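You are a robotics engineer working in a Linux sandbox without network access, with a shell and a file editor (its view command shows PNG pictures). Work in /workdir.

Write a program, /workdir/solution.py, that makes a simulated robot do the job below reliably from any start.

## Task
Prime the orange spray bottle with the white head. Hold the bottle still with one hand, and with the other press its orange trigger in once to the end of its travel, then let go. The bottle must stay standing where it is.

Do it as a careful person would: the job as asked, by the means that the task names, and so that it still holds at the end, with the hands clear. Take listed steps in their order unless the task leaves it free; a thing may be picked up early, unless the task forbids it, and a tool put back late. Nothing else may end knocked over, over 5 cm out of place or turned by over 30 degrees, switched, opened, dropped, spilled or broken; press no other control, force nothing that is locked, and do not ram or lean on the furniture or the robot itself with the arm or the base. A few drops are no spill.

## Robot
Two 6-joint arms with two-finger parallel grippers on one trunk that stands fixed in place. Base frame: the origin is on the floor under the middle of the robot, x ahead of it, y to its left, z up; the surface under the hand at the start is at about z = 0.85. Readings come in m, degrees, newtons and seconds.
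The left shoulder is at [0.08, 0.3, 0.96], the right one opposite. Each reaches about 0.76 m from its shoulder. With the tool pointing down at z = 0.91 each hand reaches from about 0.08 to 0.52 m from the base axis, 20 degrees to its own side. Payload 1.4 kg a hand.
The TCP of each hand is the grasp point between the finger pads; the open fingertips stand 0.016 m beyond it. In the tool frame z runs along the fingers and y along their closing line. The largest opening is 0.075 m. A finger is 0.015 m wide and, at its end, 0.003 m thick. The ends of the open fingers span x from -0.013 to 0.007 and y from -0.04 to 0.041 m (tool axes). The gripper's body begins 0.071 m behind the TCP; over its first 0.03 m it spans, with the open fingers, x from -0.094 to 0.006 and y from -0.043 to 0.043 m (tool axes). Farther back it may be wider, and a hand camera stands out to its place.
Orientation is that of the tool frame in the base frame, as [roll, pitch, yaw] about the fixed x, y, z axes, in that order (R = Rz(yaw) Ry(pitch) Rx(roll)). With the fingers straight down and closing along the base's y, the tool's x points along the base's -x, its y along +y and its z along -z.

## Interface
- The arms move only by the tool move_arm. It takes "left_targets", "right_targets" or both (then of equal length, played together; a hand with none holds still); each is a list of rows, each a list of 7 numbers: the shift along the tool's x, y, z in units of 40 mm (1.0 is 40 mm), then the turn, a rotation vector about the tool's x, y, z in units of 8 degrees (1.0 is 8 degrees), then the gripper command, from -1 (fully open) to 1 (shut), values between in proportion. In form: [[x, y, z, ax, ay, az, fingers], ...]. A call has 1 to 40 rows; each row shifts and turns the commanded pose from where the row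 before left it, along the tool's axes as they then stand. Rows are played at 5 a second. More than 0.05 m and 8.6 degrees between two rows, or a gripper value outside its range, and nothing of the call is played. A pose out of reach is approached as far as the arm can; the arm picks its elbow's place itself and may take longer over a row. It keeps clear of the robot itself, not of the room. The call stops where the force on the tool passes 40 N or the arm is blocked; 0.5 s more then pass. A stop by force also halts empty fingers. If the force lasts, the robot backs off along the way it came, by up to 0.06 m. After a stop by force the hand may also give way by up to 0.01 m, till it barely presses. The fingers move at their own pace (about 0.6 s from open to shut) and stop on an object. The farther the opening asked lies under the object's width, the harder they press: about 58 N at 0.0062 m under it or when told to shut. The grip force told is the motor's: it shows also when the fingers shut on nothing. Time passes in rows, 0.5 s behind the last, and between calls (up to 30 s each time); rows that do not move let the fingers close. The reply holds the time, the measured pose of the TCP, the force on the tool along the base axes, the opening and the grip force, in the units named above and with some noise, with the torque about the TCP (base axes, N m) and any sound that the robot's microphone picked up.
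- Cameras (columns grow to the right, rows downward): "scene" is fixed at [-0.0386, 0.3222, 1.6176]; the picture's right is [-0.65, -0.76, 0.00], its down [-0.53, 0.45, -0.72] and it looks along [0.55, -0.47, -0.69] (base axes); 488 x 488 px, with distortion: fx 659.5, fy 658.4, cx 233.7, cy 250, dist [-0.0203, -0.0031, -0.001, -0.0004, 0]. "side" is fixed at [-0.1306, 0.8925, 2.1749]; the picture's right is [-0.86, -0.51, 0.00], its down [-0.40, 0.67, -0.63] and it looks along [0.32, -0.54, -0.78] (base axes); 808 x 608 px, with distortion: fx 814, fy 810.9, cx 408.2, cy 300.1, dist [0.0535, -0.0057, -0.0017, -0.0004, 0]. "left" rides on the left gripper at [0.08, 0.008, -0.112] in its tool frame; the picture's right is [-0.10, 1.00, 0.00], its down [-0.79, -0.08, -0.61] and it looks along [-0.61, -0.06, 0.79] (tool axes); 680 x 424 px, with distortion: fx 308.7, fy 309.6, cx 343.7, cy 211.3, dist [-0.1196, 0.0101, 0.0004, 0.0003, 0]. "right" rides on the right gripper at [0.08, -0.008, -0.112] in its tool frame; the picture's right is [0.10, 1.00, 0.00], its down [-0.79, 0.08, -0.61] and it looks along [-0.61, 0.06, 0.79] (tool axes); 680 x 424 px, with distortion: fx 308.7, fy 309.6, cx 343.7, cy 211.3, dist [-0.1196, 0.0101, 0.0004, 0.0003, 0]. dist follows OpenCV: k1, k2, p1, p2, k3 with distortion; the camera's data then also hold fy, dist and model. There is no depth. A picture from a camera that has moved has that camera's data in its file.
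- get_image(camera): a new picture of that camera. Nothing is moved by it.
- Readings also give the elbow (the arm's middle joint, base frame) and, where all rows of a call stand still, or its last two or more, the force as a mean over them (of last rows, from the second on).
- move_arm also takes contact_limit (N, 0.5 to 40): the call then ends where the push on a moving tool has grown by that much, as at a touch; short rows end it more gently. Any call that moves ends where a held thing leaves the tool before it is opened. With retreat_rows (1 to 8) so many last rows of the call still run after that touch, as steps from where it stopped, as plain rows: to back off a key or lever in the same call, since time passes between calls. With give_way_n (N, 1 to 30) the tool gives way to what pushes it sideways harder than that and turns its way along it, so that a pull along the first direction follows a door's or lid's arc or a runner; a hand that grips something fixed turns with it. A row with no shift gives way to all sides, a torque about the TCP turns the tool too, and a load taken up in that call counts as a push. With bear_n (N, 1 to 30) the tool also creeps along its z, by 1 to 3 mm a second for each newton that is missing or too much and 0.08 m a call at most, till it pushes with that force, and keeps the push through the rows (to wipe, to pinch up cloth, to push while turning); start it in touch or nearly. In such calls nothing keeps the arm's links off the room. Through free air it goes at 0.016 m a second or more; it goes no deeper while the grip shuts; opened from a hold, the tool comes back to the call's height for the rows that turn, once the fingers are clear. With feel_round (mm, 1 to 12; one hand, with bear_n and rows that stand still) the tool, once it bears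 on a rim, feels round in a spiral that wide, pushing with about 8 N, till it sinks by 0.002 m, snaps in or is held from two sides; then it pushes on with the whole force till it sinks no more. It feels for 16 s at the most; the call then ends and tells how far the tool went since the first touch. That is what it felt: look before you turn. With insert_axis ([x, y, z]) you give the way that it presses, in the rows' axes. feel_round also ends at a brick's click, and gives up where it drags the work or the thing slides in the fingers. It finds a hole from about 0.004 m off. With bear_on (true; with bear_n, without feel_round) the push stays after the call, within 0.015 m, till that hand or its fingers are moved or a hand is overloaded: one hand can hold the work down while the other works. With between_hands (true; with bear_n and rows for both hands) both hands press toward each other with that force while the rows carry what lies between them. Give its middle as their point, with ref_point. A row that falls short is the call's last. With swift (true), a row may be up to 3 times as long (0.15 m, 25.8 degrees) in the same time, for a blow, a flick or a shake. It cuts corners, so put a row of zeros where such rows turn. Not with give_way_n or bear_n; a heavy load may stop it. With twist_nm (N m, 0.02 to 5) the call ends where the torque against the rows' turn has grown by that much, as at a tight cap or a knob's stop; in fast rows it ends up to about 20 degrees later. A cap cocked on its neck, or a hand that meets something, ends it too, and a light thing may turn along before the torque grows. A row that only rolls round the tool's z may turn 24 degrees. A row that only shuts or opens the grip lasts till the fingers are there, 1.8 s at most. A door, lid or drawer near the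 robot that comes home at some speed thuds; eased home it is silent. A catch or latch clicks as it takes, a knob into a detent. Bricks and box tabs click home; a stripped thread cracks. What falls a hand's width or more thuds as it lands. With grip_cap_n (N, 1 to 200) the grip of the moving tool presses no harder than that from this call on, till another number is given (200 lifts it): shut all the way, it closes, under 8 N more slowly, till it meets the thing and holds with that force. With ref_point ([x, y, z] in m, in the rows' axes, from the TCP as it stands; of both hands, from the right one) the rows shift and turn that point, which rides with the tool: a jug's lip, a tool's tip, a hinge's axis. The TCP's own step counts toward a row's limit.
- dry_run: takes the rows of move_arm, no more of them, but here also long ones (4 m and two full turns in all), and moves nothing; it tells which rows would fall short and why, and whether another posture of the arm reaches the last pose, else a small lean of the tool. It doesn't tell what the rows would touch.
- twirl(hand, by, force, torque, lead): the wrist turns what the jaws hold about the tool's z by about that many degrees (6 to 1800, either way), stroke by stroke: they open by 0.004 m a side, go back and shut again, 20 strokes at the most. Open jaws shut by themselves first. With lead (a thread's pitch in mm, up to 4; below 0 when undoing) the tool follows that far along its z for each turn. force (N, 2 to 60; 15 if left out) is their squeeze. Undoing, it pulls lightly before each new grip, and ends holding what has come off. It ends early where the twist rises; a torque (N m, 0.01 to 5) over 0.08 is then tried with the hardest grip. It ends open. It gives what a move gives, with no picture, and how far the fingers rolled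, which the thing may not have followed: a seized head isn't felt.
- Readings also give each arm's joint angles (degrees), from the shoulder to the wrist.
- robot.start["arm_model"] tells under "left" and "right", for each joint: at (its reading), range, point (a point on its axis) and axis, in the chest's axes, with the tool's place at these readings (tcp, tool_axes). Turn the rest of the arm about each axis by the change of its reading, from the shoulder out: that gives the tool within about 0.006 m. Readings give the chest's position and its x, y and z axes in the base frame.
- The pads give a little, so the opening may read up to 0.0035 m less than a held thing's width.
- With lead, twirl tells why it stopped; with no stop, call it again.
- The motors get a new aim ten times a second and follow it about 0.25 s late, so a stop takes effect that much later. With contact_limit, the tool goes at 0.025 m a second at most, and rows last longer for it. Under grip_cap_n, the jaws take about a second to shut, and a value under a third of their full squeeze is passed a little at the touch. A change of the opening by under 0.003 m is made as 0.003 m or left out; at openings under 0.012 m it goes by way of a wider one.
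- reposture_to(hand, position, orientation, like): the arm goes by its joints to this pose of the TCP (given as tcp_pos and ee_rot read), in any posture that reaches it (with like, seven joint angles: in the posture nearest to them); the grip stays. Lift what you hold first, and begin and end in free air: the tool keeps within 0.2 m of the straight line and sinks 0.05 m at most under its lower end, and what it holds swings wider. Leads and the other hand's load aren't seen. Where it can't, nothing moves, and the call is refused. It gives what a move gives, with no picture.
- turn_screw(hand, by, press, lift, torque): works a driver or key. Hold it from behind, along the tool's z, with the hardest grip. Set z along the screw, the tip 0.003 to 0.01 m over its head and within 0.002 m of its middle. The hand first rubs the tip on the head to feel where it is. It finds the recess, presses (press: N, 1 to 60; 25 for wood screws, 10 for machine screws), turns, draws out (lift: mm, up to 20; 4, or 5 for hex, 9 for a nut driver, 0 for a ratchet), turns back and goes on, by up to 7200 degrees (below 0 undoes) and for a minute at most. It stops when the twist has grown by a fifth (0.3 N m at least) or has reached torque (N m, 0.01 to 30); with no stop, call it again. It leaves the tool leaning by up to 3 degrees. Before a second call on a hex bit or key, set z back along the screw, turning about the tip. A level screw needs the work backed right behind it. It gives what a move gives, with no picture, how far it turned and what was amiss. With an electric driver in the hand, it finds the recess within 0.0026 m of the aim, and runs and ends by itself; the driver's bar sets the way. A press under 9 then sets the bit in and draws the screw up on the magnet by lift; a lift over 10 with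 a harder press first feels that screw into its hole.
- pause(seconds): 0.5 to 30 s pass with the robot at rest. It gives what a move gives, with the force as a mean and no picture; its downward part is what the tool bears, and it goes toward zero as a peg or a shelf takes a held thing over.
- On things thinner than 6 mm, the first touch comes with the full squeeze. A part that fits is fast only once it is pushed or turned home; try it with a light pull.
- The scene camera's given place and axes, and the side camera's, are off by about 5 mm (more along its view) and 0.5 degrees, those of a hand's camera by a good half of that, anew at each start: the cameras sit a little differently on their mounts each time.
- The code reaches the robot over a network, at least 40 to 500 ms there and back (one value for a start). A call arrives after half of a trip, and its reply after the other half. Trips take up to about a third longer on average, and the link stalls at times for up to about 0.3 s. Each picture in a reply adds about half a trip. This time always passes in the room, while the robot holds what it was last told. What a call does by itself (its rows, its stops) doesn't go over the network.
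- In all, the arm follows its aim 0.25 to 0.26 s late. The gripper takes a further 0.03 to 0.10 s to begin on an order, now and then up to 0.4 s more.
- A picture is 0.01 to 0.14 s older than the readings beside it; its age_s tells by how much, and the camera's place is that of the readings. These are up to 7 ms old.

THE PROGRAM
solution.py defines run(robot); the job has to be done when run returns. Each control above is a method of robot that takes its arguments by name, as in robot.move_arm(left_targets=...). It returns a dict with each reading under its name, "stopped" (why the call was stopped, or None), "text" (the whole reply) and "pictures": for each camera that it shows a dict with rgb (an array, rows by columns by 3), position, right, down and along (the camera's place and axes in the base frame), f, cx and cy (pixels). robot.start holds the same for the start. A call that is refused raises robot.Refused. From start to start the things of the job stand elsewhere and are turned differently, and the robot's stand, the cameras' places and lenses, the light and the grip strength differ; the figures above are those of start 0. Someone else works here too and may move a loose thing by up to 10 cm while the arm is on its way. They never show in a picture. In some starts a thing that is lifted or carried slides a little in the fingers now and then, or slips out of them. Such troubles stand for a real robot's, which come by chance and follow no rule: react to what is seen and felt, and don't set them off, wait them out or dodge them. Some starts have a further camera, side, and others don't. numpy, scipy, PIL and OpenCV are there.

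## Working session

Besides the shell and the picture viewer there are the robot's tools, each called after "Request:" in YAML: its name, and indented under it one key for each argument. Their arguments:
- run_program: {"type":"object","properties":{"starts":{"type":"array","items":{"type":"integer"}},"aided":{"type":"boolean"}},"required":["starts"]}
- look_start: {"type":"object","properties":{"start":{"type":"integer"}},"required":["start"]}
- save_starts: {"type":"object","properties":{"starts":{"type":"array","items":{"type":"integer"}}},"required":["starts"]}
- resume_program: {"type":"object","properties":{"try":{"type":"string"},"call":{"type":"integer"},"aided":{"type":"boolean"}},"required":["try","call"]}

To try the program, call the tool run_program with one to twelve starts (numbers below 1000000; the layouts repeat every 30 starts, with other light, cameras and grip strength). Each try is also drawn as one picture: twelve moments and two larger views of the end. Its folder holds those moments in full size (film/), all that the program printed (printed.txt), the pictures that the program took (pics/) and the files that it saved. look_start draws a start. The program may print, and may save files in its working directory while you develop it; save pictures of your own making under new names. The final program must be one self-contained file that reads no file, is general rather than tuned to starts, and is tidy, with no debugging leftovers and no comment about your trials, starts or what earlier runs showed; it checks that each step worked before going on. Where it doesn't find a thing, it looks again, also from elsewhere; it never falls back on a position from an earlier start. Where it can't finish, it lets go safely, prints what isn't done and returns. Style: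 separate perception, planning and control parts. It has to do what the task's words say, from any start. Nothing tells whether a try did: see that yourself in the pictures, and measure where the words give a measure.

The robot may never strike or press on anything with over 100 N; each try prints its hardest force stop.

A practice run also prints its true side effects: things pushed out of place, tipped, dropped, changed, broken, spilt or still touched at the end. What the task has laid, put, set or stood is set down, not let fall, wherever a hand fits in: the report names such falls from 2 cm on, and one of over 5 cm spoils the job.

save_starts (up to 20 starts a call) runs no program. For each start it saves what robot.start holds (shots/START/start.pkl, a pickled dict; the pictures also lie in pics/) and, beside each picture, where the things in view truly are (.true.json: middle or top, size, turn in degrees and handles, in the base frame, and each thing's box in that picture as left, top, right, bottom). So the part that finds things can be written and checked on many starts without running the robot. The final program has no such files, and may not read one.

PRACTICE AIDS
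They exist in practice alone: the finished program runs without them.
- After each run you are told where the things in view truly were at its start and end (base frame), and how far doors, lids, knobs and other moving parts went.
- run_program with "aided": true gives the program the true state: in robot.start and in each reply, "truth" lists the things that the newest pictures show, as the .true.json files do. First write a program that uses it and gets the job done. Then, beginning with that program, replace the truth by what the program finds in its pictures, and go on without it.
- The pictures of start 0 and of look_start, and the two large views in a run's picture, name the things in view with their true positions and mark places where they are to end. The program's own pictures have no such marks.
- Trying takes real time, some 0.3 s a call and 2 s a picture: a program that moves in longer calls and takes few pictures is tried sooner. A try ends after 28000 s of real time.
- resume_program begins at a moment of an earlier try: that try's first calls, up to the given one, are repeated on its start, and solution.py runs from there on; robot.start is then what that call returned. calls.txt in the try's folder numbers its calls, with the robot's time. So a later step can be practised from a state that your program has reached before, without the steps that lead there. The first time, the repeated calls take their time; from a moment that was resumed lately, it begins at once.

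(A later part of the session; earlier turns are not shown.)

Request:
run_program:
  starts: [11230,12251,13272,14293,900104,16335,17356,18377,19398,20419]

```text
start 11230: the program ran to its end; ended at 112 s after 58 calls; force stops 0; side effects: none; picture: runs/020_start11230/film.png
truly, at the start (base frame, m): bike degreaser bottle middle [0.609, 0.034, 0.962], turned 69.0 degrees; bike degreaser bottle trigger middle [0.598, 0.005, 1.03], turned to -0.0 degrees (shut 0.0, open 20.0); microfibre cloth middle [0.53, -0.512, 0.853], its own corners [[0.42, -0.417, 0.854], [0.435, -0.619, 0.853], [0.639, -0.607, 0.855], [0.626, -0.402, 0.856]], 100% lying open; nail brush middle [0.67, -0.37, 0.867], turned -5.0 degrees; wiring harness middle [0.695, 0.289, 0.857], turned 163.0 degrees; lock ring middle [0.7, -0.28, 0.9], turned -90.0 degrees; yellow harness brake connector middle [0.699, 0.239, 0.865], turned -60.0 degrees; yellow-ringed harness brake connector middle [0.707, 0.278, 0.864], turned -121.0 degrees; blue-ringed harness throttle connector middle [0.709, 0.253, 0.868], turned -80.0 degrees; green harness display connector middle [0.72, 0.251, 0.876], turned -59.0 degrees; harness branch middle [0.729, 0.299, 0.869]; harness branch middle [0.732, 0.294, 0.865]; harness branch middle [0.733, 0.297, 0.858]; harness branch middle [0.739, 0.29, 0.859]; harness cable middle [0.74, 0.269, 0.859]; harness main connector middle [0.744, 0.238, 0.856], turned 56.0 degrees
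truly, at the end (base frame, m): bike degreaser bottle middle [0.609, 0.034, 0.962], turned 69.0 degrees; bike degreaser bottle trigger middle [0.598, 0.005, 1.03], turned to -0.0 degrees (shut 0.0, open 20.0); microfibre cloth middle [0.53, -0.512, 0.853], its own corners [[0.42, -0.417, 0.854], [0.435, -0.619, 0.853], [0.639, -0.607, 0.855], [0.626, -0.402, 0.856]], 100% lying open; nail brush middle [0.67, -0.37, 0.867], turned -5.0 degrees; lock ring middle [0.7, -0.28, 0.9], turned -90.0 degrees; wiring harness middle [0.695, 0.289, 0.857], turned 163.0 degrees; yellow-ringed harness brake connector middle [0.707, 0.278, 0.864], turned -121.0 degrees; yellow harness brake connector middle [0.699, 0.239, 0.865], turned -60.0 degrees; blue-ringed harness throttle connector middle [0.709, 0.253, 0.868], turned -80.0 degrees; green harness display connector middle [0.72, 0.251, 0.876], turned -59.0 degrees; harness branch middle [0.729, 0.299, 0.869]; harness branch middle [0.732, 0.294, 0.865]; harness branch middle [0.733, 0.297, 0.858]; harness branch middle [0.739, 0.29, 0.859]; harness cable middle [0.74, 0.269, 0.859]
truly, parts that move: bike degreaser bottle trigger turns from 0 (shut) to 20 (open) degrees: -0 at the start, -0 to 20 on the way, -0 at the end; right brake handle turns from 0 (shut) to 22 (open) degrees: -0 at the start, -0 to -0 on the way, -0 at the end; left brake handle turns from 0 (shut) to 22 (open) degrees: -0 at the start, -0 to -0 on the way, -0 at the end; left barrel adjuster turns from 0 (shut) to 1800 (open) degrees: 0 at the start, 0 to 0 on the way, 0 at the end
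The bottle is primed.

start 12251: the program ran to its end; ended at 113 s after 57 calls; force stops 0; side effects: none; picture: runs/020_start12251/film.png
truly, at the start (base frame, m): bike degreaser bottle middle [0.622, -0.061, 0.962], turned 90.0 degrees; bike degreaser bottle trigger middle [0.622, -0.092, 1.03], turned to -0.0 degrees (shut 0.0, open 20.0); microfibre cloth middle [0.53, -0.512, 0.853], its own corners [[0.42, -0.417, 0.854], [0.435, -0.619, 0.853], [0.639, -0.607, 0.855], [0.626, -0.402, 0.856]], 100% lying open; nail brush middle [0.67, -0.37, 0.867], turned -5.0 degrees; wiring harness middle [0.695, 0.289, 0.857], turned 163.0 degrees; lock ring middle [0.7, -0.28, 0.9], turned -90.0 degrees; yellow harness brake connector middle [0.699, 0.239, 0.865], turned -60.0 degrees; yellow-ringed harness brake connector middle [0.707, 0.278, 0.864], turned -121.0 degrees; blue-ringed harness throttle connector middle [0.709, 0.253, 0.868], turned -80.0 degrees; green harness display connector middle [0.72, 0.251, 0.876], turned -59.0 degrees; harness branch middle [0.729, 0.299, 0.869]; harness branch middle [0.732, 0.294, 0.865]; harness branch middle [0.733, 0.297, 0.858]; harness branch middle [0.739, 0.29, 0.859]; harness cable middle [0.74, 0.269, 0.859]; harness main connector middle [0.744, 0.238, 0.856], turned 56.0 degrees
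truly, at the end (base frame, m): bike degreaser bottle middle [0.622, -0.061, 0.962], turned 90.0 degrees; bike degreaser bottle trigger middle [0.622, -0.092, 1.03], turned to -0.0 degrees (shut 0.0, open 20.0); microfibre cloth middle [0.53, -0.512, 0.853], its own corners [[0.42, -0.417, 0.854], [0.435, -0.619, 0.853], [0.639, -0.607, 0.855], [0.626, -0.402, 0.856]], 100% lying open; nail brush middle [0.67, -0.37, 0.867], turned -5.0 degrees; lock ring middle [0.7, -0.28, 0.9], turned -90.0 degrees; wiring harness middle [0.695, 0.289, 0.857], turned 163.0 degrees; yellow-ringed harness brake connector middle [0.707, 0.278, 0.864], turned -121.0 degrees; yellow harness brake connector middle [0.699, 0.239, 0.865], turned -60.0 degrees; blue-ringed harness throttle connector middle [0.709, 0.253, 0.868], turned -80.0 degrees; green harness display connector middle [0.72, 0.251, 0.876], turned -59.0 degrees; harness branch middle [0.729, 0.299, 0.869]; harness branch middle [0.732, 0.294, 0.865]; harness branch middle [0.733, 0.297, 0.858]; harness branch middle [0.739, 0.29, 0.859]; harness cable middle [0.74, 0.269, 0.859]
truly, parts that move: bike degreaser bottle trigger turns from 0 (shut) to 20 (open) degrees: -0 at the start, -0 to 20 on the way, -0 at the end; left brake handle turns from 0 (shut) to 22 (open) degrees: -0 at the start, -0 to -0 on the way, -0 at the end; right brake handle turns from 0 (shut) to 22 (open) degrees: -0 at the start, -0 to -0 on the way, -0 at the end; left barrel adjuster turns from 0 (shut) to 1800 (open) degrees: 0 at the start, 0 to 0 on the way, 0 at the end
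The bottle is primed.

start 13272: the program ran to its end; ended at 109 s after 56 calls; force stops 0; side effects: none; picture: runs/020_start13272/film.png
truly, at the start (base frame, m): bike degreaser bottle middle [0.435, 0.191, 0.962], turned -61.0 degrees; bike degreaser bottle trigger middle [0.42, 0.218, 1.03], turned to -0.0 degrees (shut 0.0, open 20.0); microfibre cloth middle [0.48, -0.462, 0.853], its own corners [[0.37, -0.367, 0.854], [0.385, -0.569, 0.853], [0.589, -0.557, 0.855], [0.576, -0.352, 0.856]], 100% lying open; nail brush middle [0.62, -0.32, 0.867], turned -5.0 degrees; yellow harness brake connector middle [0.649, 0.289, 0.865], turned -60.0 degrees; wiring harness middle [0.645, 0.339, 0.857], turned 163.0 degrees; yellow-ringed harness brake connector middle [0.657, 0.328, 0.864], turned -121.0 degrees; blue-ringed harness throttle connector middle [0.659, 0.303, 0.868], turned -80.0 degrees; lock ring middle [0.65, -0.23, 0.9], turned -90.0 degrees; green harness display connector middle [0.67, 0.301, 0.876], turned -59.0 degrees; harness branch middle [0.679, 0.349, 0.869]; harness branch middle [0.682, 0.344, 0.865]; harness branch middle [0.683, 0.347, 0.858]; harness cable middle [0.69, 0.319, 0.859]; harness branch middle [0.689, 0.34, 0.859]; harness main connector middle [0.694, 0.288, 0.856], turned 56.0 degrees
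truly, at the end (base frame, m): bike degreaser bottle middle [0.435, 0.191, 0.962], turned -61.0 degrees; bike degreaser bottle trigger middle [0.421, 0.218, 1.03], turned to -0.0 degrees (shut 0.0, open 20.0); microfibre cloth middle [0.48, -0.462, 0.853], its own corners [[0.37, -0.367, 0.854], [0.385, -0.569, 0.853], [0.589, -0.557, 0.855], [0.576, -0.352, 0.856]], 100% lying open; nail brush middle [0.62, -0.32, 0.867], turned -5.0 degrees; lock ring middle [0.65, -0.23, 0.9], turned -90.0 degrees; wiring harness middle [0.645, 0.339, 0.857], turned 163.0 degrees; yellow-ringed harness brake connector middle [0.657, 0.328, 0.864], turned -121.0 degrees; yellow harness brake connector middle [0.649, 0.289, 0.865], turned -60.0 degrees; green harness display connector middle [0.67, 0.301, 0.876], turned -59.0 degrees; sponge middle [0.58, -0.63, 0.866]; harness branch middle [0.679, 0.349, 0.869]; harness branch middle [0.682, 0.344, 0.865]; harness branch middle [0.683, 0.347, 0.858]; harness branch middle [0.689, 0.34, 0.859]; harness cable middle [0.69, 0.319, 0.859]; charging plug middle [0.73, -0.453, 0.856], turned 97.0 degrees
truly, parts that move: bike degreaser bottle trigger turns from 0 (shut) to 20 (open) degrees: -0 at the start, -0 to 20 on the way, -0 at the end; left brake handle turns from 0 (shut) to 22 (open) degrees: -0 at the start, -0 to -0 on the way, -0 at the end; right brake handle turns from 0 (shut) to 22 (open) degrees: -0 at the start, -0 to -0 on the way, -0 at the end
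The bottle is primed.

start 14293: the program ran to its end; ended at 115 s after 54 calls; force stops 0; side effects: none; picture: runs/020_start14293/film.png
truly, at the start (base frame, m): bike degreaser bottle middle [0.575, 0.137, 0.962], turned 52.0 degrees; bike degreaser bottle trigger middle [0.556, 0.113, 1.03], turned to -0.0 degrees (shut 0.0, open 20.0); microfibre cloth middle [0.53, -0.512, 0.853], its own corners [[0.42, -0.417, 0.854], [0.435, -0.619, 0.853], [0.639, -0.607, 0.855], [0.626, -0.402, 0.856]], 100% lying open; nail brush middle [0.67, -0.37, 0.867], turned -5.0 degrees; wiring harness middle [0.695, 0.289, 0.857], turned 163.0 degrees; lock ring middle [0.7, -0.28, 0.9], turned -90.0 degrees; yellow harness brake connector middle [0.699, 0.239, 0.865], turned -60.0 degrees; yellow-ringed harness brake connector middle [0.707, 0.278, 0.864], turned -121.0 degrees; blue-ringed harness throttle connector middle [0.709, 0.253, 0.868], turned -80.0 degrees; green harness display connector middle [0.72, 0.251, 0.876], turned -59.0 degrees; harness branch middle [0.729, 0.299, 0.869]; harness branch middle [0.732, 0.294, 0.865]; harness branch middle [0.733, 0.297, 0.858]; harness branch middle [0.739, 0.29, 0.859]; harness cable middle [0.74, 0.269, 0.859]; harness main connector middle [0.744, 0.238, 0.856], turned 56.0 degrees
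truly, at the end (base frame, m): bike degreaser bottle middle [0.574, 0.138, 0.962], turned 53.0 degrees; bike degreaser bottle trigger middle [0.555, 0.113, 1.03], turned to -0.0 degrees (shut 0.0, open 20.0); microfibre cloth middle [0.53, -0.512, 0.853], its own corners [[0.42, -0.417, 0.854], [0.435, -0.619, 0.853], [0.639, -0.607, 0.855], [0.626, -0.402, 0.856]], 100% lying open; nail brush middle [0.67, -0.37, 0.867], turned -5.0 degrees; lock ring middle [0.7, -0.28, 0.9], turned -90.0 degrees; wiring harness middle [0.695, 0.289, 0.857], turned 163.0 degrees; yellow-ringed harness brake connector middle [0.707, 0.278, 0.864], turned -121.0 degrees; yellow harness brake connector middle [0.699, 0.239, 0.865], turned -60.0 degrees; blue-ringed harness throttle connector middle [0.709, 0.253, 0.868], turned -80.0 degrees; green harness display connector middle [0.72, 0.251, 0.876], turned -59.0 degrees; harness branch middle [0.729, 0.299, 0.869]; harness branch middle [0.732, 0.294, 0.865]; harness branch middle [0.733, 0.297, 0.858]; harness branch middle [0.739, 0.29, 0.859]; harness cable middle [0.74, 0.269, 0.859]
truly, parts that move: bike degreaser bottle trigger turns from 0 (shut) to 20 (open) degrees: -0 at the start, -0 to 20 on the way, -0 at the end; right brake handle turns from 0 (shut) to 22 (open) degrees: -0 at the start, -0 to -0 on the way, -0 at the end; left brake handle turns from 0 (shut) to 22 (open) degrees: -0 at the start, -0 to -0 on the way, -0 at the end
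The bottle is primed.

start 900104: the program ran to its end; ended at 116 s after 57 calls; force stops 0; side effects: none; picture: runs/020_start900104/film.png
truly, at the start (base frame, m): bike degreaser bottle middle [0.621, 0.189, 0.962], turned -121.0 degrees; bike degreaser bottle trigger middle [0.637, 0.215, 1.03], turned to -0.0 degrees (shut 0.0, open 20.0); microfibre cloth middle [0.53, -0.462, 0.853], its own corners [[0.42, -0.367, 0.854], [0.435, -0.569, 0.853], [0.639, -0.557, 0.855], [0.626, -0.352, 0.856]], 100% lying open; nail brush middle [0.67, -0.32, 0.867], turned -5.0 degrees; yellow harness brake connector middle [0.699, 0.289, 0.865], turned -60.0 degrees; wiring harness middle [0.695, 0.339, 0.857], turned 163.0 degrees; yellow-ringed harness brake connector middle [0.707, 0.328, 0.864], turned -121.0 degrees; lock ring middle [0.7, -0.23, 0.9], turned -90.0 degrees; green harness display connector middle [0.72, 0.301, 0.876], turned -59.0 degrees; harness branch middle [0.729, 0.349, 0.869]; harness branch middle [0.732, 0.344, 0.865]; harness branch middle [0.733, 0.347, 0.858]; harness cable middle [0.74, 0.319, 0.859]; harness branch middle [0.739, 0.34, 0.859]; harness main connector middle [0.744, 0.288, 0.856], turned 56.0 degrees; right brake handle middle [0.763, 0.206, 0.862], turned to -0.0 degrees (shut 0.0, open 22.0)
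truly, at the end (base frame, m): bike degreaser bottle middle [0.622, 0.19, 0.962], turned -121.0 degrees; bike degreaser bottle trigger middle [0.638, 0.216, 1.03], turned to -0.0 degrees (shut 0.0, open 20.0); microfibre cloth middle [0.53, -0.462, 0.853], its own corners [[0.42, -0.367, 0.854], [0.435, -0.569, 0.853], [0.639, -0.557, 0.855], [0.626, -0.352, 0.856]], 100% lying open; nail brush middle [0.67, -0.32, 0.867], turned -5.0 degrees; wiring harness middle [0.695, 0.339, 0.857], turned 163.0 degrees; yellow harness brake connector middle [0.699, 0.289, 0.865], turned -60.0 degrees; yellow-ringed harness brake connector middle [0.707, 0.328, 0.864], turned -121.0 degrees; lock ring middle [0.7, -0.23, 0.9], turned -90.0 degrees; green harness display connector middle [0.72, 0.301, 0.876], turned -59.0 degrees; harness branch middle [0.729, 0.349, 0.869]; harness branch middle [0.732, 0.344, 0.865]; harness branch middle [0.733, 0.347, 0.858]; harness branch middle [0.739, 0.34, 0.859]; harness cable middle [0.74, 0.319, 0.859]; harness main connector middle [0.744, 0.288, 0.856], turned 56.0 degrees; sponge middle [0.63, -0.63, 0.866]
truly, parts that move: bike degreaser bottle trigger turns from 0 (shut) to 20 (open) degrees: -0 at the start, -0 to 20 on the way, -0 at the end; right brake handle turns from 0 (shut) to 22 (open) degrees: -0 at the start, -0 to -0 on the way, -0 at the end; right barrel adjuster turns from 0 (shut) to 1800 (open) degrees: 0 at the start, 0 to 0 on the way, 0 at the end; left brake handle turns from 0 (shut) to 22 (open) degrees: -0 at the start, -0 to -0 on the way, -0 at the end; left barrel adjuster turns from 0 (shut) to 1800 (open) degrees: 0 at the start, 0 to 0 on the way, 0 at the end
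The bottle is primed.

start 16335: the program ran to its end; ended at 111 s after 54 calls; force stops 0; side effects: none; picture: runs/020_start16335/film.png
truly, at the start (base frame, m): bike degreaser bottle middle [0.58, 0.082, 0.962], turned -49.0 degrees; bike degreaser bottle trigger middle [0.56, 0.106, 1.03], turned to -0.0 degrees (shut 0.0, open 20.0); nail brush middle [0.62, -0.42, 0.867], turned -5.0 degrees; lock ring middle [0.65, -0.33, 0.9], turned -90.0 degrees; wiring harness middle [0.645, 0.239, 0.857], turned 163.0 degrees; yellow-ringed harness brake connector middle [0.657, 0.228, 0.864], turned -121.0 degrees; yellow harness brake connector middle [0.649, 0.189, 0.865], turned -60.0 degrees; microfibre cloth middle [0.48, -0.562, 0.853], its own corners [[0.37, -0.467, 0.854], [0.385, -0.669, 0.853], [0.589, -0.657, 0.855], [0.576, -0.452, 0.856]], 100% lying open; blue-ringed harness throttle connector middle [0.659, 0.203, 0.868], turned -80.0 degrees; harness branch middle [0.679, 0.249, 0.869]; green harness display connector middle [0.67, 0.201, 0.876], turned -59.0 degrees; harness branch middle [0.682, 0.244, 0.865]; harness branch middle [0.689, 0.24, 0.859]; harness cable middle [0.69, 0.219, 0.859]; test lead plug middle [0.641, 0.566, 0.855], turned 96.0 degrees; right brake handle middle [0.713, 0.106, 0.862], turned to -0.0 degrees (shut 0.0, open 22.0)
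truly, at the end (base frame, m): bike degreaser bottle middle [0.581, 0.082, 0.962], turned -49.0 degrees; bike degreaser bottle trigger middle [0.561, 0.105, 1.03], turned to -0.0 degrees (shut 0.0, open 20.0); microfibre cloth middle [0.48, -0.562, 0.853], its own corners [[0.37, -0.467, 0.854], [0.385, -0.669, 0.853], [0.589, -0.657, 0.855], [0.576, -0.452, 0.856]], 100% lying open; nail brush middle [0.62, -0.42, 0.867], turned -5.0 degrees; lock ring middle [0.65, -0.33, 0.9], turned -90.0 degrees; wiring harness middle [0.645, 0.239, 0.857], turned 163.0 degrees; yellow-ringed harness brake connector middle [0.657, 0.228, 0.864], turned -121.0 degrees; blue-ringed harness throttle connector middle [0.659, 0.203, 0.868], turned -80.0 degrees; yellow harness brake connector middle [0.649, 0.189, 0.865], turned -60.0 degrees; harness branch middle [0.679, 0.249, 0.869]; green harness display connector middle [0.67, 0.201, 0.876], turned -59.0 degrees; harness branch middle [0.682, 0.244, 0.865]; harness branch middle [0.689, 0.24, 0.859]; test lead plug middle [0.641, 0.566, 0.855], turned 96.0 degrees; harness cable middle [0.69, 0.219, 0.859]
truly, parts that move: bike degreaser bottle trigger turns from 0 (shut) to 20 (open) degrees: -0 at the start, -0 to 20 on the way, -0 at the end; right brake handle turns from 0 (shut) to 22 (open) degrees: -0 at the start, -0 to -0 on the way, -0 at the end; left brake handle turns from 0 (shut) to 22 (open) degrees: -0 at the start, -0 to -0 on the way, -0 at the end
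The bottle is primed.

start 17356: the program ran to its end; ended at 119 s after 53 calls; force stops 0; side effects: none; picture: runs/020_start17356/film.png
truly, at the start (base frame, m): bike degreaser bottle middle [0.526, 0.041, 0.962], turned 56.0 degrees; bike degreaser bottle trigger middle [0.509, 0.016, 1.03], turned to -0.0 degrees (shut 0.0, open 20.0); nail brush middle [0.57, -0.37, 0.867], turned -5.0 degrees; wiring harness middle [0.595, 0.289, 0.857], turned 163.0 degrees; lock ring middle [0.6, -0.28, 0.9], turned -90.0 degrees; microfibre cloth middle [0.43, -0.512, 0.853], its own corners [[0.32, -0.417, 0.854], [0.335, -0.619, 0.853], [0.539, -0.607, 0.855], [0.526, -0.402, 0.856]], 100% lying open; green harness display connector middle [0.62, 0.251, 0.876], turned -59.0 degrees; harness branch middle [0.629, 0.299, 0.869]; harness branch middle [0.632, 0.294, 0.865]; harness branch middle [0.633, 0.297, 0.858]; harness branch middle [0.639, 0.29, 0.859]; harness cable middle [0.64, 0.269, 0.859]; harness main connector middle [0.644, 0.238, 0.856], turned 56.0 degrees; right brake handle middle [0.663, 0.156, 0.862], turned to -0.0 degrees (shut 0.0, open 22.0); right barrel adjuster middle [0.728, 0.228, 0.865], turned to 0.0 degrees (shut 0.0, open 1800.0); right brake lever middle [0.725, 0.18, 0.865], turned -90.0 degrees
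truly, at the end (base frame, m): bike degreaser bottle middle [0.527, 0.041, 0.962], turned 56.0 degrees; bike degreaser bottle trigger middle [0.51, 0.015, 1.03], turned to -0.0 degrees (shut 0.0, open 20.0); microfibre cloth middle [0.43, -0.512, 0.853], its own corners [[0.32, -0.417, 0.854], [0.335, -0.619, 0.853], [0.539, -0.607, 0.855], [0.526, -0.402, 0.856]], 100% lying open; nail brush middle [0.57, -0.37, 0.867], turned -5.0 degrees; lock ring middle [0.6, -0.28, 0.9], turned -90.0 degrees; wiring harness middle [0.595, 0.289, 0.857], turned 163.0 degrees; green harness display connector middle [0.62, 0.251, 0.876], turned -59.0 degrees; harness branch middle [0.629, 0.299, 0.869]; harness branch middle [0.632, 0.294, 0.865]; harness branch middle [0.633, 0.297, 0.858]; harness branch middle [0.639, 0.29, 0.859]; harness cable middle [0.64, 0.269, 0.859]; harness main connector middle [0.644, 0.238, 0.856], turned 56.0 degrees; test lead plug middle [0.591, 0.616, 0.855], turned 96.0 degrees; right brake handle middle [0.663, 0.156, 0.862], turned to -0.0 degrees (shut 0.0, open 22.0); charging plug middle [0.68, -0.503, 0.856], turned 97.0 degrees
truly, parts that move: bike degreaser bottle trigger turns from 0 (shut) to 20 (open) degrees: -0 at the start, -0 to 20 on the way, -0 at the end; right brake handle turns from 0 (shut) to 22 (open) degrees: -0 at the start, -0 to -0 on the way, -0 at the end; right barrel adjuster turns from 0 (shut) to 1800 (open) degrees: 0 at the start, 0 to 0 on the way, 0 at the end; left brake handle turns from 0 (shut) to 22 (open) degrees: -0 at the start, -0 to -0 on the way, -0 at the end; left barrel adjuster turns from 0 (shut) to 1800 (open) degrees: 0 at the start, 0 to 0 on the way, 0 at the end
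The bottle is primed.

start 18377: the program ran to its end; ended at 116 s after 56 calls; force stops 0; side effects: none; picture: runs/020_start18377/film.png
truly, at the start (base frame, m): bike degreaser bottle middle [0.486, 0.215, 0.962], turned -55.0 degrees; bike degreaser bottle trigger middle [0.468, 0.24, 1.03], turned to -0.0 degrees (shut 0.0, open 20.0); microfibre cloth middle [0.48, -0.512, 0.853], its own corners [[0.37, -0.417, 0.854], [0.385, -0.619, 0.853], [0.589, -0.607, 0.855], [0.576, -0.402, 0.856]], 100% lying open; nail brush middle [0.62, -0.37, 0.867], turned -5.0 degrees; lock ring middle [0.65, -0.28, 0.9], turned -90.0 degrees; wiring harness middle [0.645, 0.289, 0.857], turned 163.0 degrees; yellow harness brake connector middle [0.649, 0.239, 0.865], turned -60.0 degrees; yellow-ringed harness brake connector middle [0.657, 0.278, 0.864], turned -121.0 degrees; blue-ringed harness throttle connector middle [0.659, 0.253, 0.868], turned -80.0 degrees; green harness display connector middle [0.67, 0.251, 0.876], turned -59.0 degrees; harness branch middle [0.679, 0.299, 0.869]; harness branch middle [0.682, 0.294, 0.865]; harness branch middle [0.683, 0.297, 0.858]; harness branch middle [0.689, 0.29, 0.859]; harness cable middle [0.69, 0.269, 0.859]; harness main connector middle [0.694, 0.238, 0.856], turned 56.0 degrees
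truly, at the end (base frame, m): bike degreaser bottle middle [0.487, 0.215, 0.962], turned -55.0 degrees; bike degreaser bottle trigger middle [0.469, 0.24, 1.03], turned to -0.0 degrees (shut 0.0, open 20.0); microfibre cloth middle [0.48, -0.512, 0.853], its own corners [[0.37, -0.417, 0.854], [0.385, -0.619, 0.853], [0.589, -0.607, 0.855], [0.576, -0.402, 0.856]], 100% lying open; nail brush middle [0.62, -0.37, 0.867], turned -5.0 degrees; lock ring middle [0.65, -0.28, 0.9], turned -90.0 degrees; wiring harness middle [0.645, 0.289, 0.857], turned 163.0 degrees; yellow-ringed harness brake connector middle [0.657, 0.278, 0.864], turned -121.0 degrees; blue-ringed harness throttle connector middle [0.659, 0.253, 0.868], turned -80.0 degrees; yellow harness brake connector middle [0.649, 0.239, 0.865], turned -60.0 degrees; harness branch middle [0.679, 0.299, 0.869]; green harness display connector middle [0.67, 0.251, 0.876], turned -59.0 degrees; harness branch middle [0.682, 0.294, 0.865]; harness branch middle [0.683, 0.297, 0.858]; harness branch middle [0.689, 0.29, 0.859]; test lead plug middle [0.641, 0.616, 0.855], turned 96.0 degrees; harness cable middle [0.69, 0.269, 0.859]
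truly, parts that move: bike degreaser bottle trigger turns from 0 (shut) to 20 (open) degrees: -0 at the start, -0 to 20 on the way, -0 at the end; right brake handle turns from 0 (shut) to 22 (open) degrees: -0 at the start, -0 to -0 on the way, -0 at the end; left brake handle turns from 0 (shut) to 22 (open) degrees: -0 at the start, -0 to -0 on the way, -0 at the end; right barrel adjuster turns from 0 (shut) to 1800 (open) degrees: 0 at the start, 0 to 0 on the way, 0 at the end
The bottle is primed.

start 19398: the program ran to its end; ended at 103 s after 55 calls; force stops 0; side effects: none; picture: runs/020_start19398/film.png
truly, at the start (base frame, m): bike degreaser bottle middle [0.457, 0.135, 0.962], turned 131.0 degrees; bike degreaser bottle trigger middle [0.476, 0.111, 1.03], turned to -0.0 degrees (shut 0.0, open 20.0); nail brush middle [0.57, -0.37, 0.867], turned -5.0 degrees; wiring harness middle [0.595, 0.289, 0.857], turned 163.0 degrees; lock ring middle [0.6, -0.28, 0.9], turned -90.0 degrees; yellow-ringed harness brake connector middle [0.607, 0.278, 0.864], turned -121.0 degrees; yellow harness brake connector middle [0.599, 0.239, 0.865], turned -60.0 degrees; blue-ringed harness throttle connector middle [0.609, 0.253, 0.868], turned -80.0 degrees; microfibre cloth middle [0.43, -0.512, 0.853], its own corners [[0.32, -0.417, 0.854], [0.335, -0.619, 0.853], [0.539, -0.607, 0.855], [0.526, -0.402, 0.856]], 100% lying open; green harness display connector middle [0.62, 0.251, 0.876], turned -59.0 degrees; harness branch middle [0.629, 0.299, 0.869]; harness branch middle [0.632, 0.294, 0.865]; harness branch middle [0.633, 0.297, 0.858]; harness branch middle [0.639, 0.29, 0.859]; harness cable middle [0.64, 0.269, 0.859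]; harness main connector middle [0.644, 0.238, 0.856], turned 56.0 degrees
truly, at the end (base frame, m): bike degreaser bottle middle [0.458, 0.135, 0.962], turned 131.0 degrees; bike degreaser bottle trigger middle [0.478, 0.111, 1.03], turned to -0.0 degrees (shut 0.0, open 20.0); microfibre cloth middle [0.43, -0.512, 0.853], its own corners [[0.32, -0.417, 0.854], [0.335, -0.619, 0.853], [0.539, -0.607, 0.855], [0.526, -0.402, 0.856]], 100% lying open; nail brush middle [0.57, -0.37, 0.867], turned -5.0 degrees; lock ring middle [0.6, -0.28, 0.9], turned -90.0 degrees; wiring harness middle [0.595, 0.289, 0.857], turned 163.0 degrees; yellow-ringed harness brake connector middle [0.607, 0.278, 0.864], turned -121.0 degrees; blue-ringed harness throttle connector middle [0.609, 0.253, 0.868], turned -80.0 degrees; yellow harness brake connector middle [0.599, 0.239, 0.865], turned -60.0 degrees; green harness display connector middle [0.62, 0.251, 0.876], turned -59.0 degrees; harness branch middle [0.629, 0.299, 0.869]; harness branch middle [0.632, 0.294, 0.865]; harness branch middle [0.633, 0.297, 0.858]; harness branch middle [0.639, 0.29, 0.859]; harness cable middle [0.64, 0.269, 0.859]; harness main connector middle [0.644, 0.238, 0.856], turned 56.0 degrees
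truly, parts that move: bike degreaser bottle trigger turns from 0 (shut) to 20 (open) degrees: -0 at the start, -0 to 20 on the way, -0 at the end; left brake handle turns from 0 (shut) to 22 (open) degrees: -0 at the start, -0 to -0 on the way, -0 at the end; right brake handle turns from 0 (shut) to 22 (open) degrees: -0 at the start, -0 to -0 on the way, -0 at the end
The bottle is primed.

start 20419: the program ran to its end; ended at 111 s after 57 calls; force stops 0; side effects: none; picture: runs/020_start20419/film.png
truly, at the start (base frame, m): bike degreaser bottle middle [0.554, 0.037, 0.962], turned -163.0 degrees; bike degreaser bottle trigger middle [0.583, 0.046, 1.03], turned to -0.0 degrees (shut 0.0, open 20.0); microfibre cloth middle [0.48, -0.462, 0.853], its own corners [[0.37, -0.367, 0.854], [0.385, -0.569, 0.853], [0.589, -0.557, 0.855], [0.576, -0.352, 0.856]], 100% lying open; nail brush middle [0.62, -0.32, 0.867], turned -5.0 degrees; yellow harness brake connector middle [0.649, 0.289, 0.865], turned -60.0 degrees; wiring harness middle [0.645, 0.339, 0.857], turned 163.0 degrees; yellow-ringed harness brake connector middle [0.657, 0.328, 0.864], turned -121.0 degrees; lock ring middle [0.65, -0.23, 0.9], turned -90.0 degrees; blue-ringed harness throttle connector middle [0.659, 0.303, 0.868], turned -80.0 degrees; green harness display connector middle [0.67, 0.301, 0.876], turned -59.0 degrees; harness branch middle [0.679, 0.349, 0.869]; harness branch middle [0.682, 0.344, 0.865]; harness branch middle [0.683, 0.347, 0.858]; harness cable middle [0.69, 0.319, 0.859]; harness branch middle [0.689, 0.34, 0.859]; harness main connector middle [0.694, 0.288, 0.856], turned 56.0 degrees
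truly, at the end (base frame, m): bike degreaser bottle middle [0.555, 0.037, 0.962], turned -163.0 degrees; bike degreaser bottle trigger middle [0.585, 0.046, 1.03], turned to -0.0 degrees (shut 0.0, open 20.0); microfibre cloth middle [0.48, -0.462, 0.853], its own corners [[0.37, -0.367, 0.854], [0.385, -0.569, 0.853], [0.589, -0.557, 0.855], [0.576, -0.352, 0.856]], 100% lying open; nail brush middle [0.62, -0.32, 0.867], turned -5.0 degrees; lock ring middle [0.65, -0.23, 0.9], turned -90.0 degrees; wiring harness middle [0.645, 0.339, 0.857], turned 163.0 degrees; yellow harness brake connector middle [0.649, 0.289, 0.865], turned -60.0 degrees; yellow-ringed harness brake connector middle [0.657, 0.328, 0.864], turned -121.0 degrees; blue-ringed harness throttle connector middle [0.659, 0.303, 0.868], turned -80.0 degrees; green harness display connector middle [0.67, 0.301, 0.876], turned -59.0 degrees; harness branch middle [0.679, 0.349, 0.869]; harness branch middle [0.682, 0.344, 0.865]; harness branch middle [0.683, 0.347, 0.858]; harness branch middle [0.689, 0.34, 0.859]; harness cable middle [0.69, 0.319, 0.859]; sponge middle [0.58, -0.63, 0.866]
truly, parts that move: bike degreaser bottle trigger turns from 0 (shut) to 20 (open) degrees: -0 at the start, -0 to 20 on the way, -0 at the end; right brake handle turns from 0 (shut) to 22 (open) degrees: -0 at the start, -0 to -0 on the way, -0 at the end; left brake handle turns from 0 (shut) to 22 (open) degrees: -0 at the start, -0 to -0 on the way, -0 at the end
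The bottle is primed.
```

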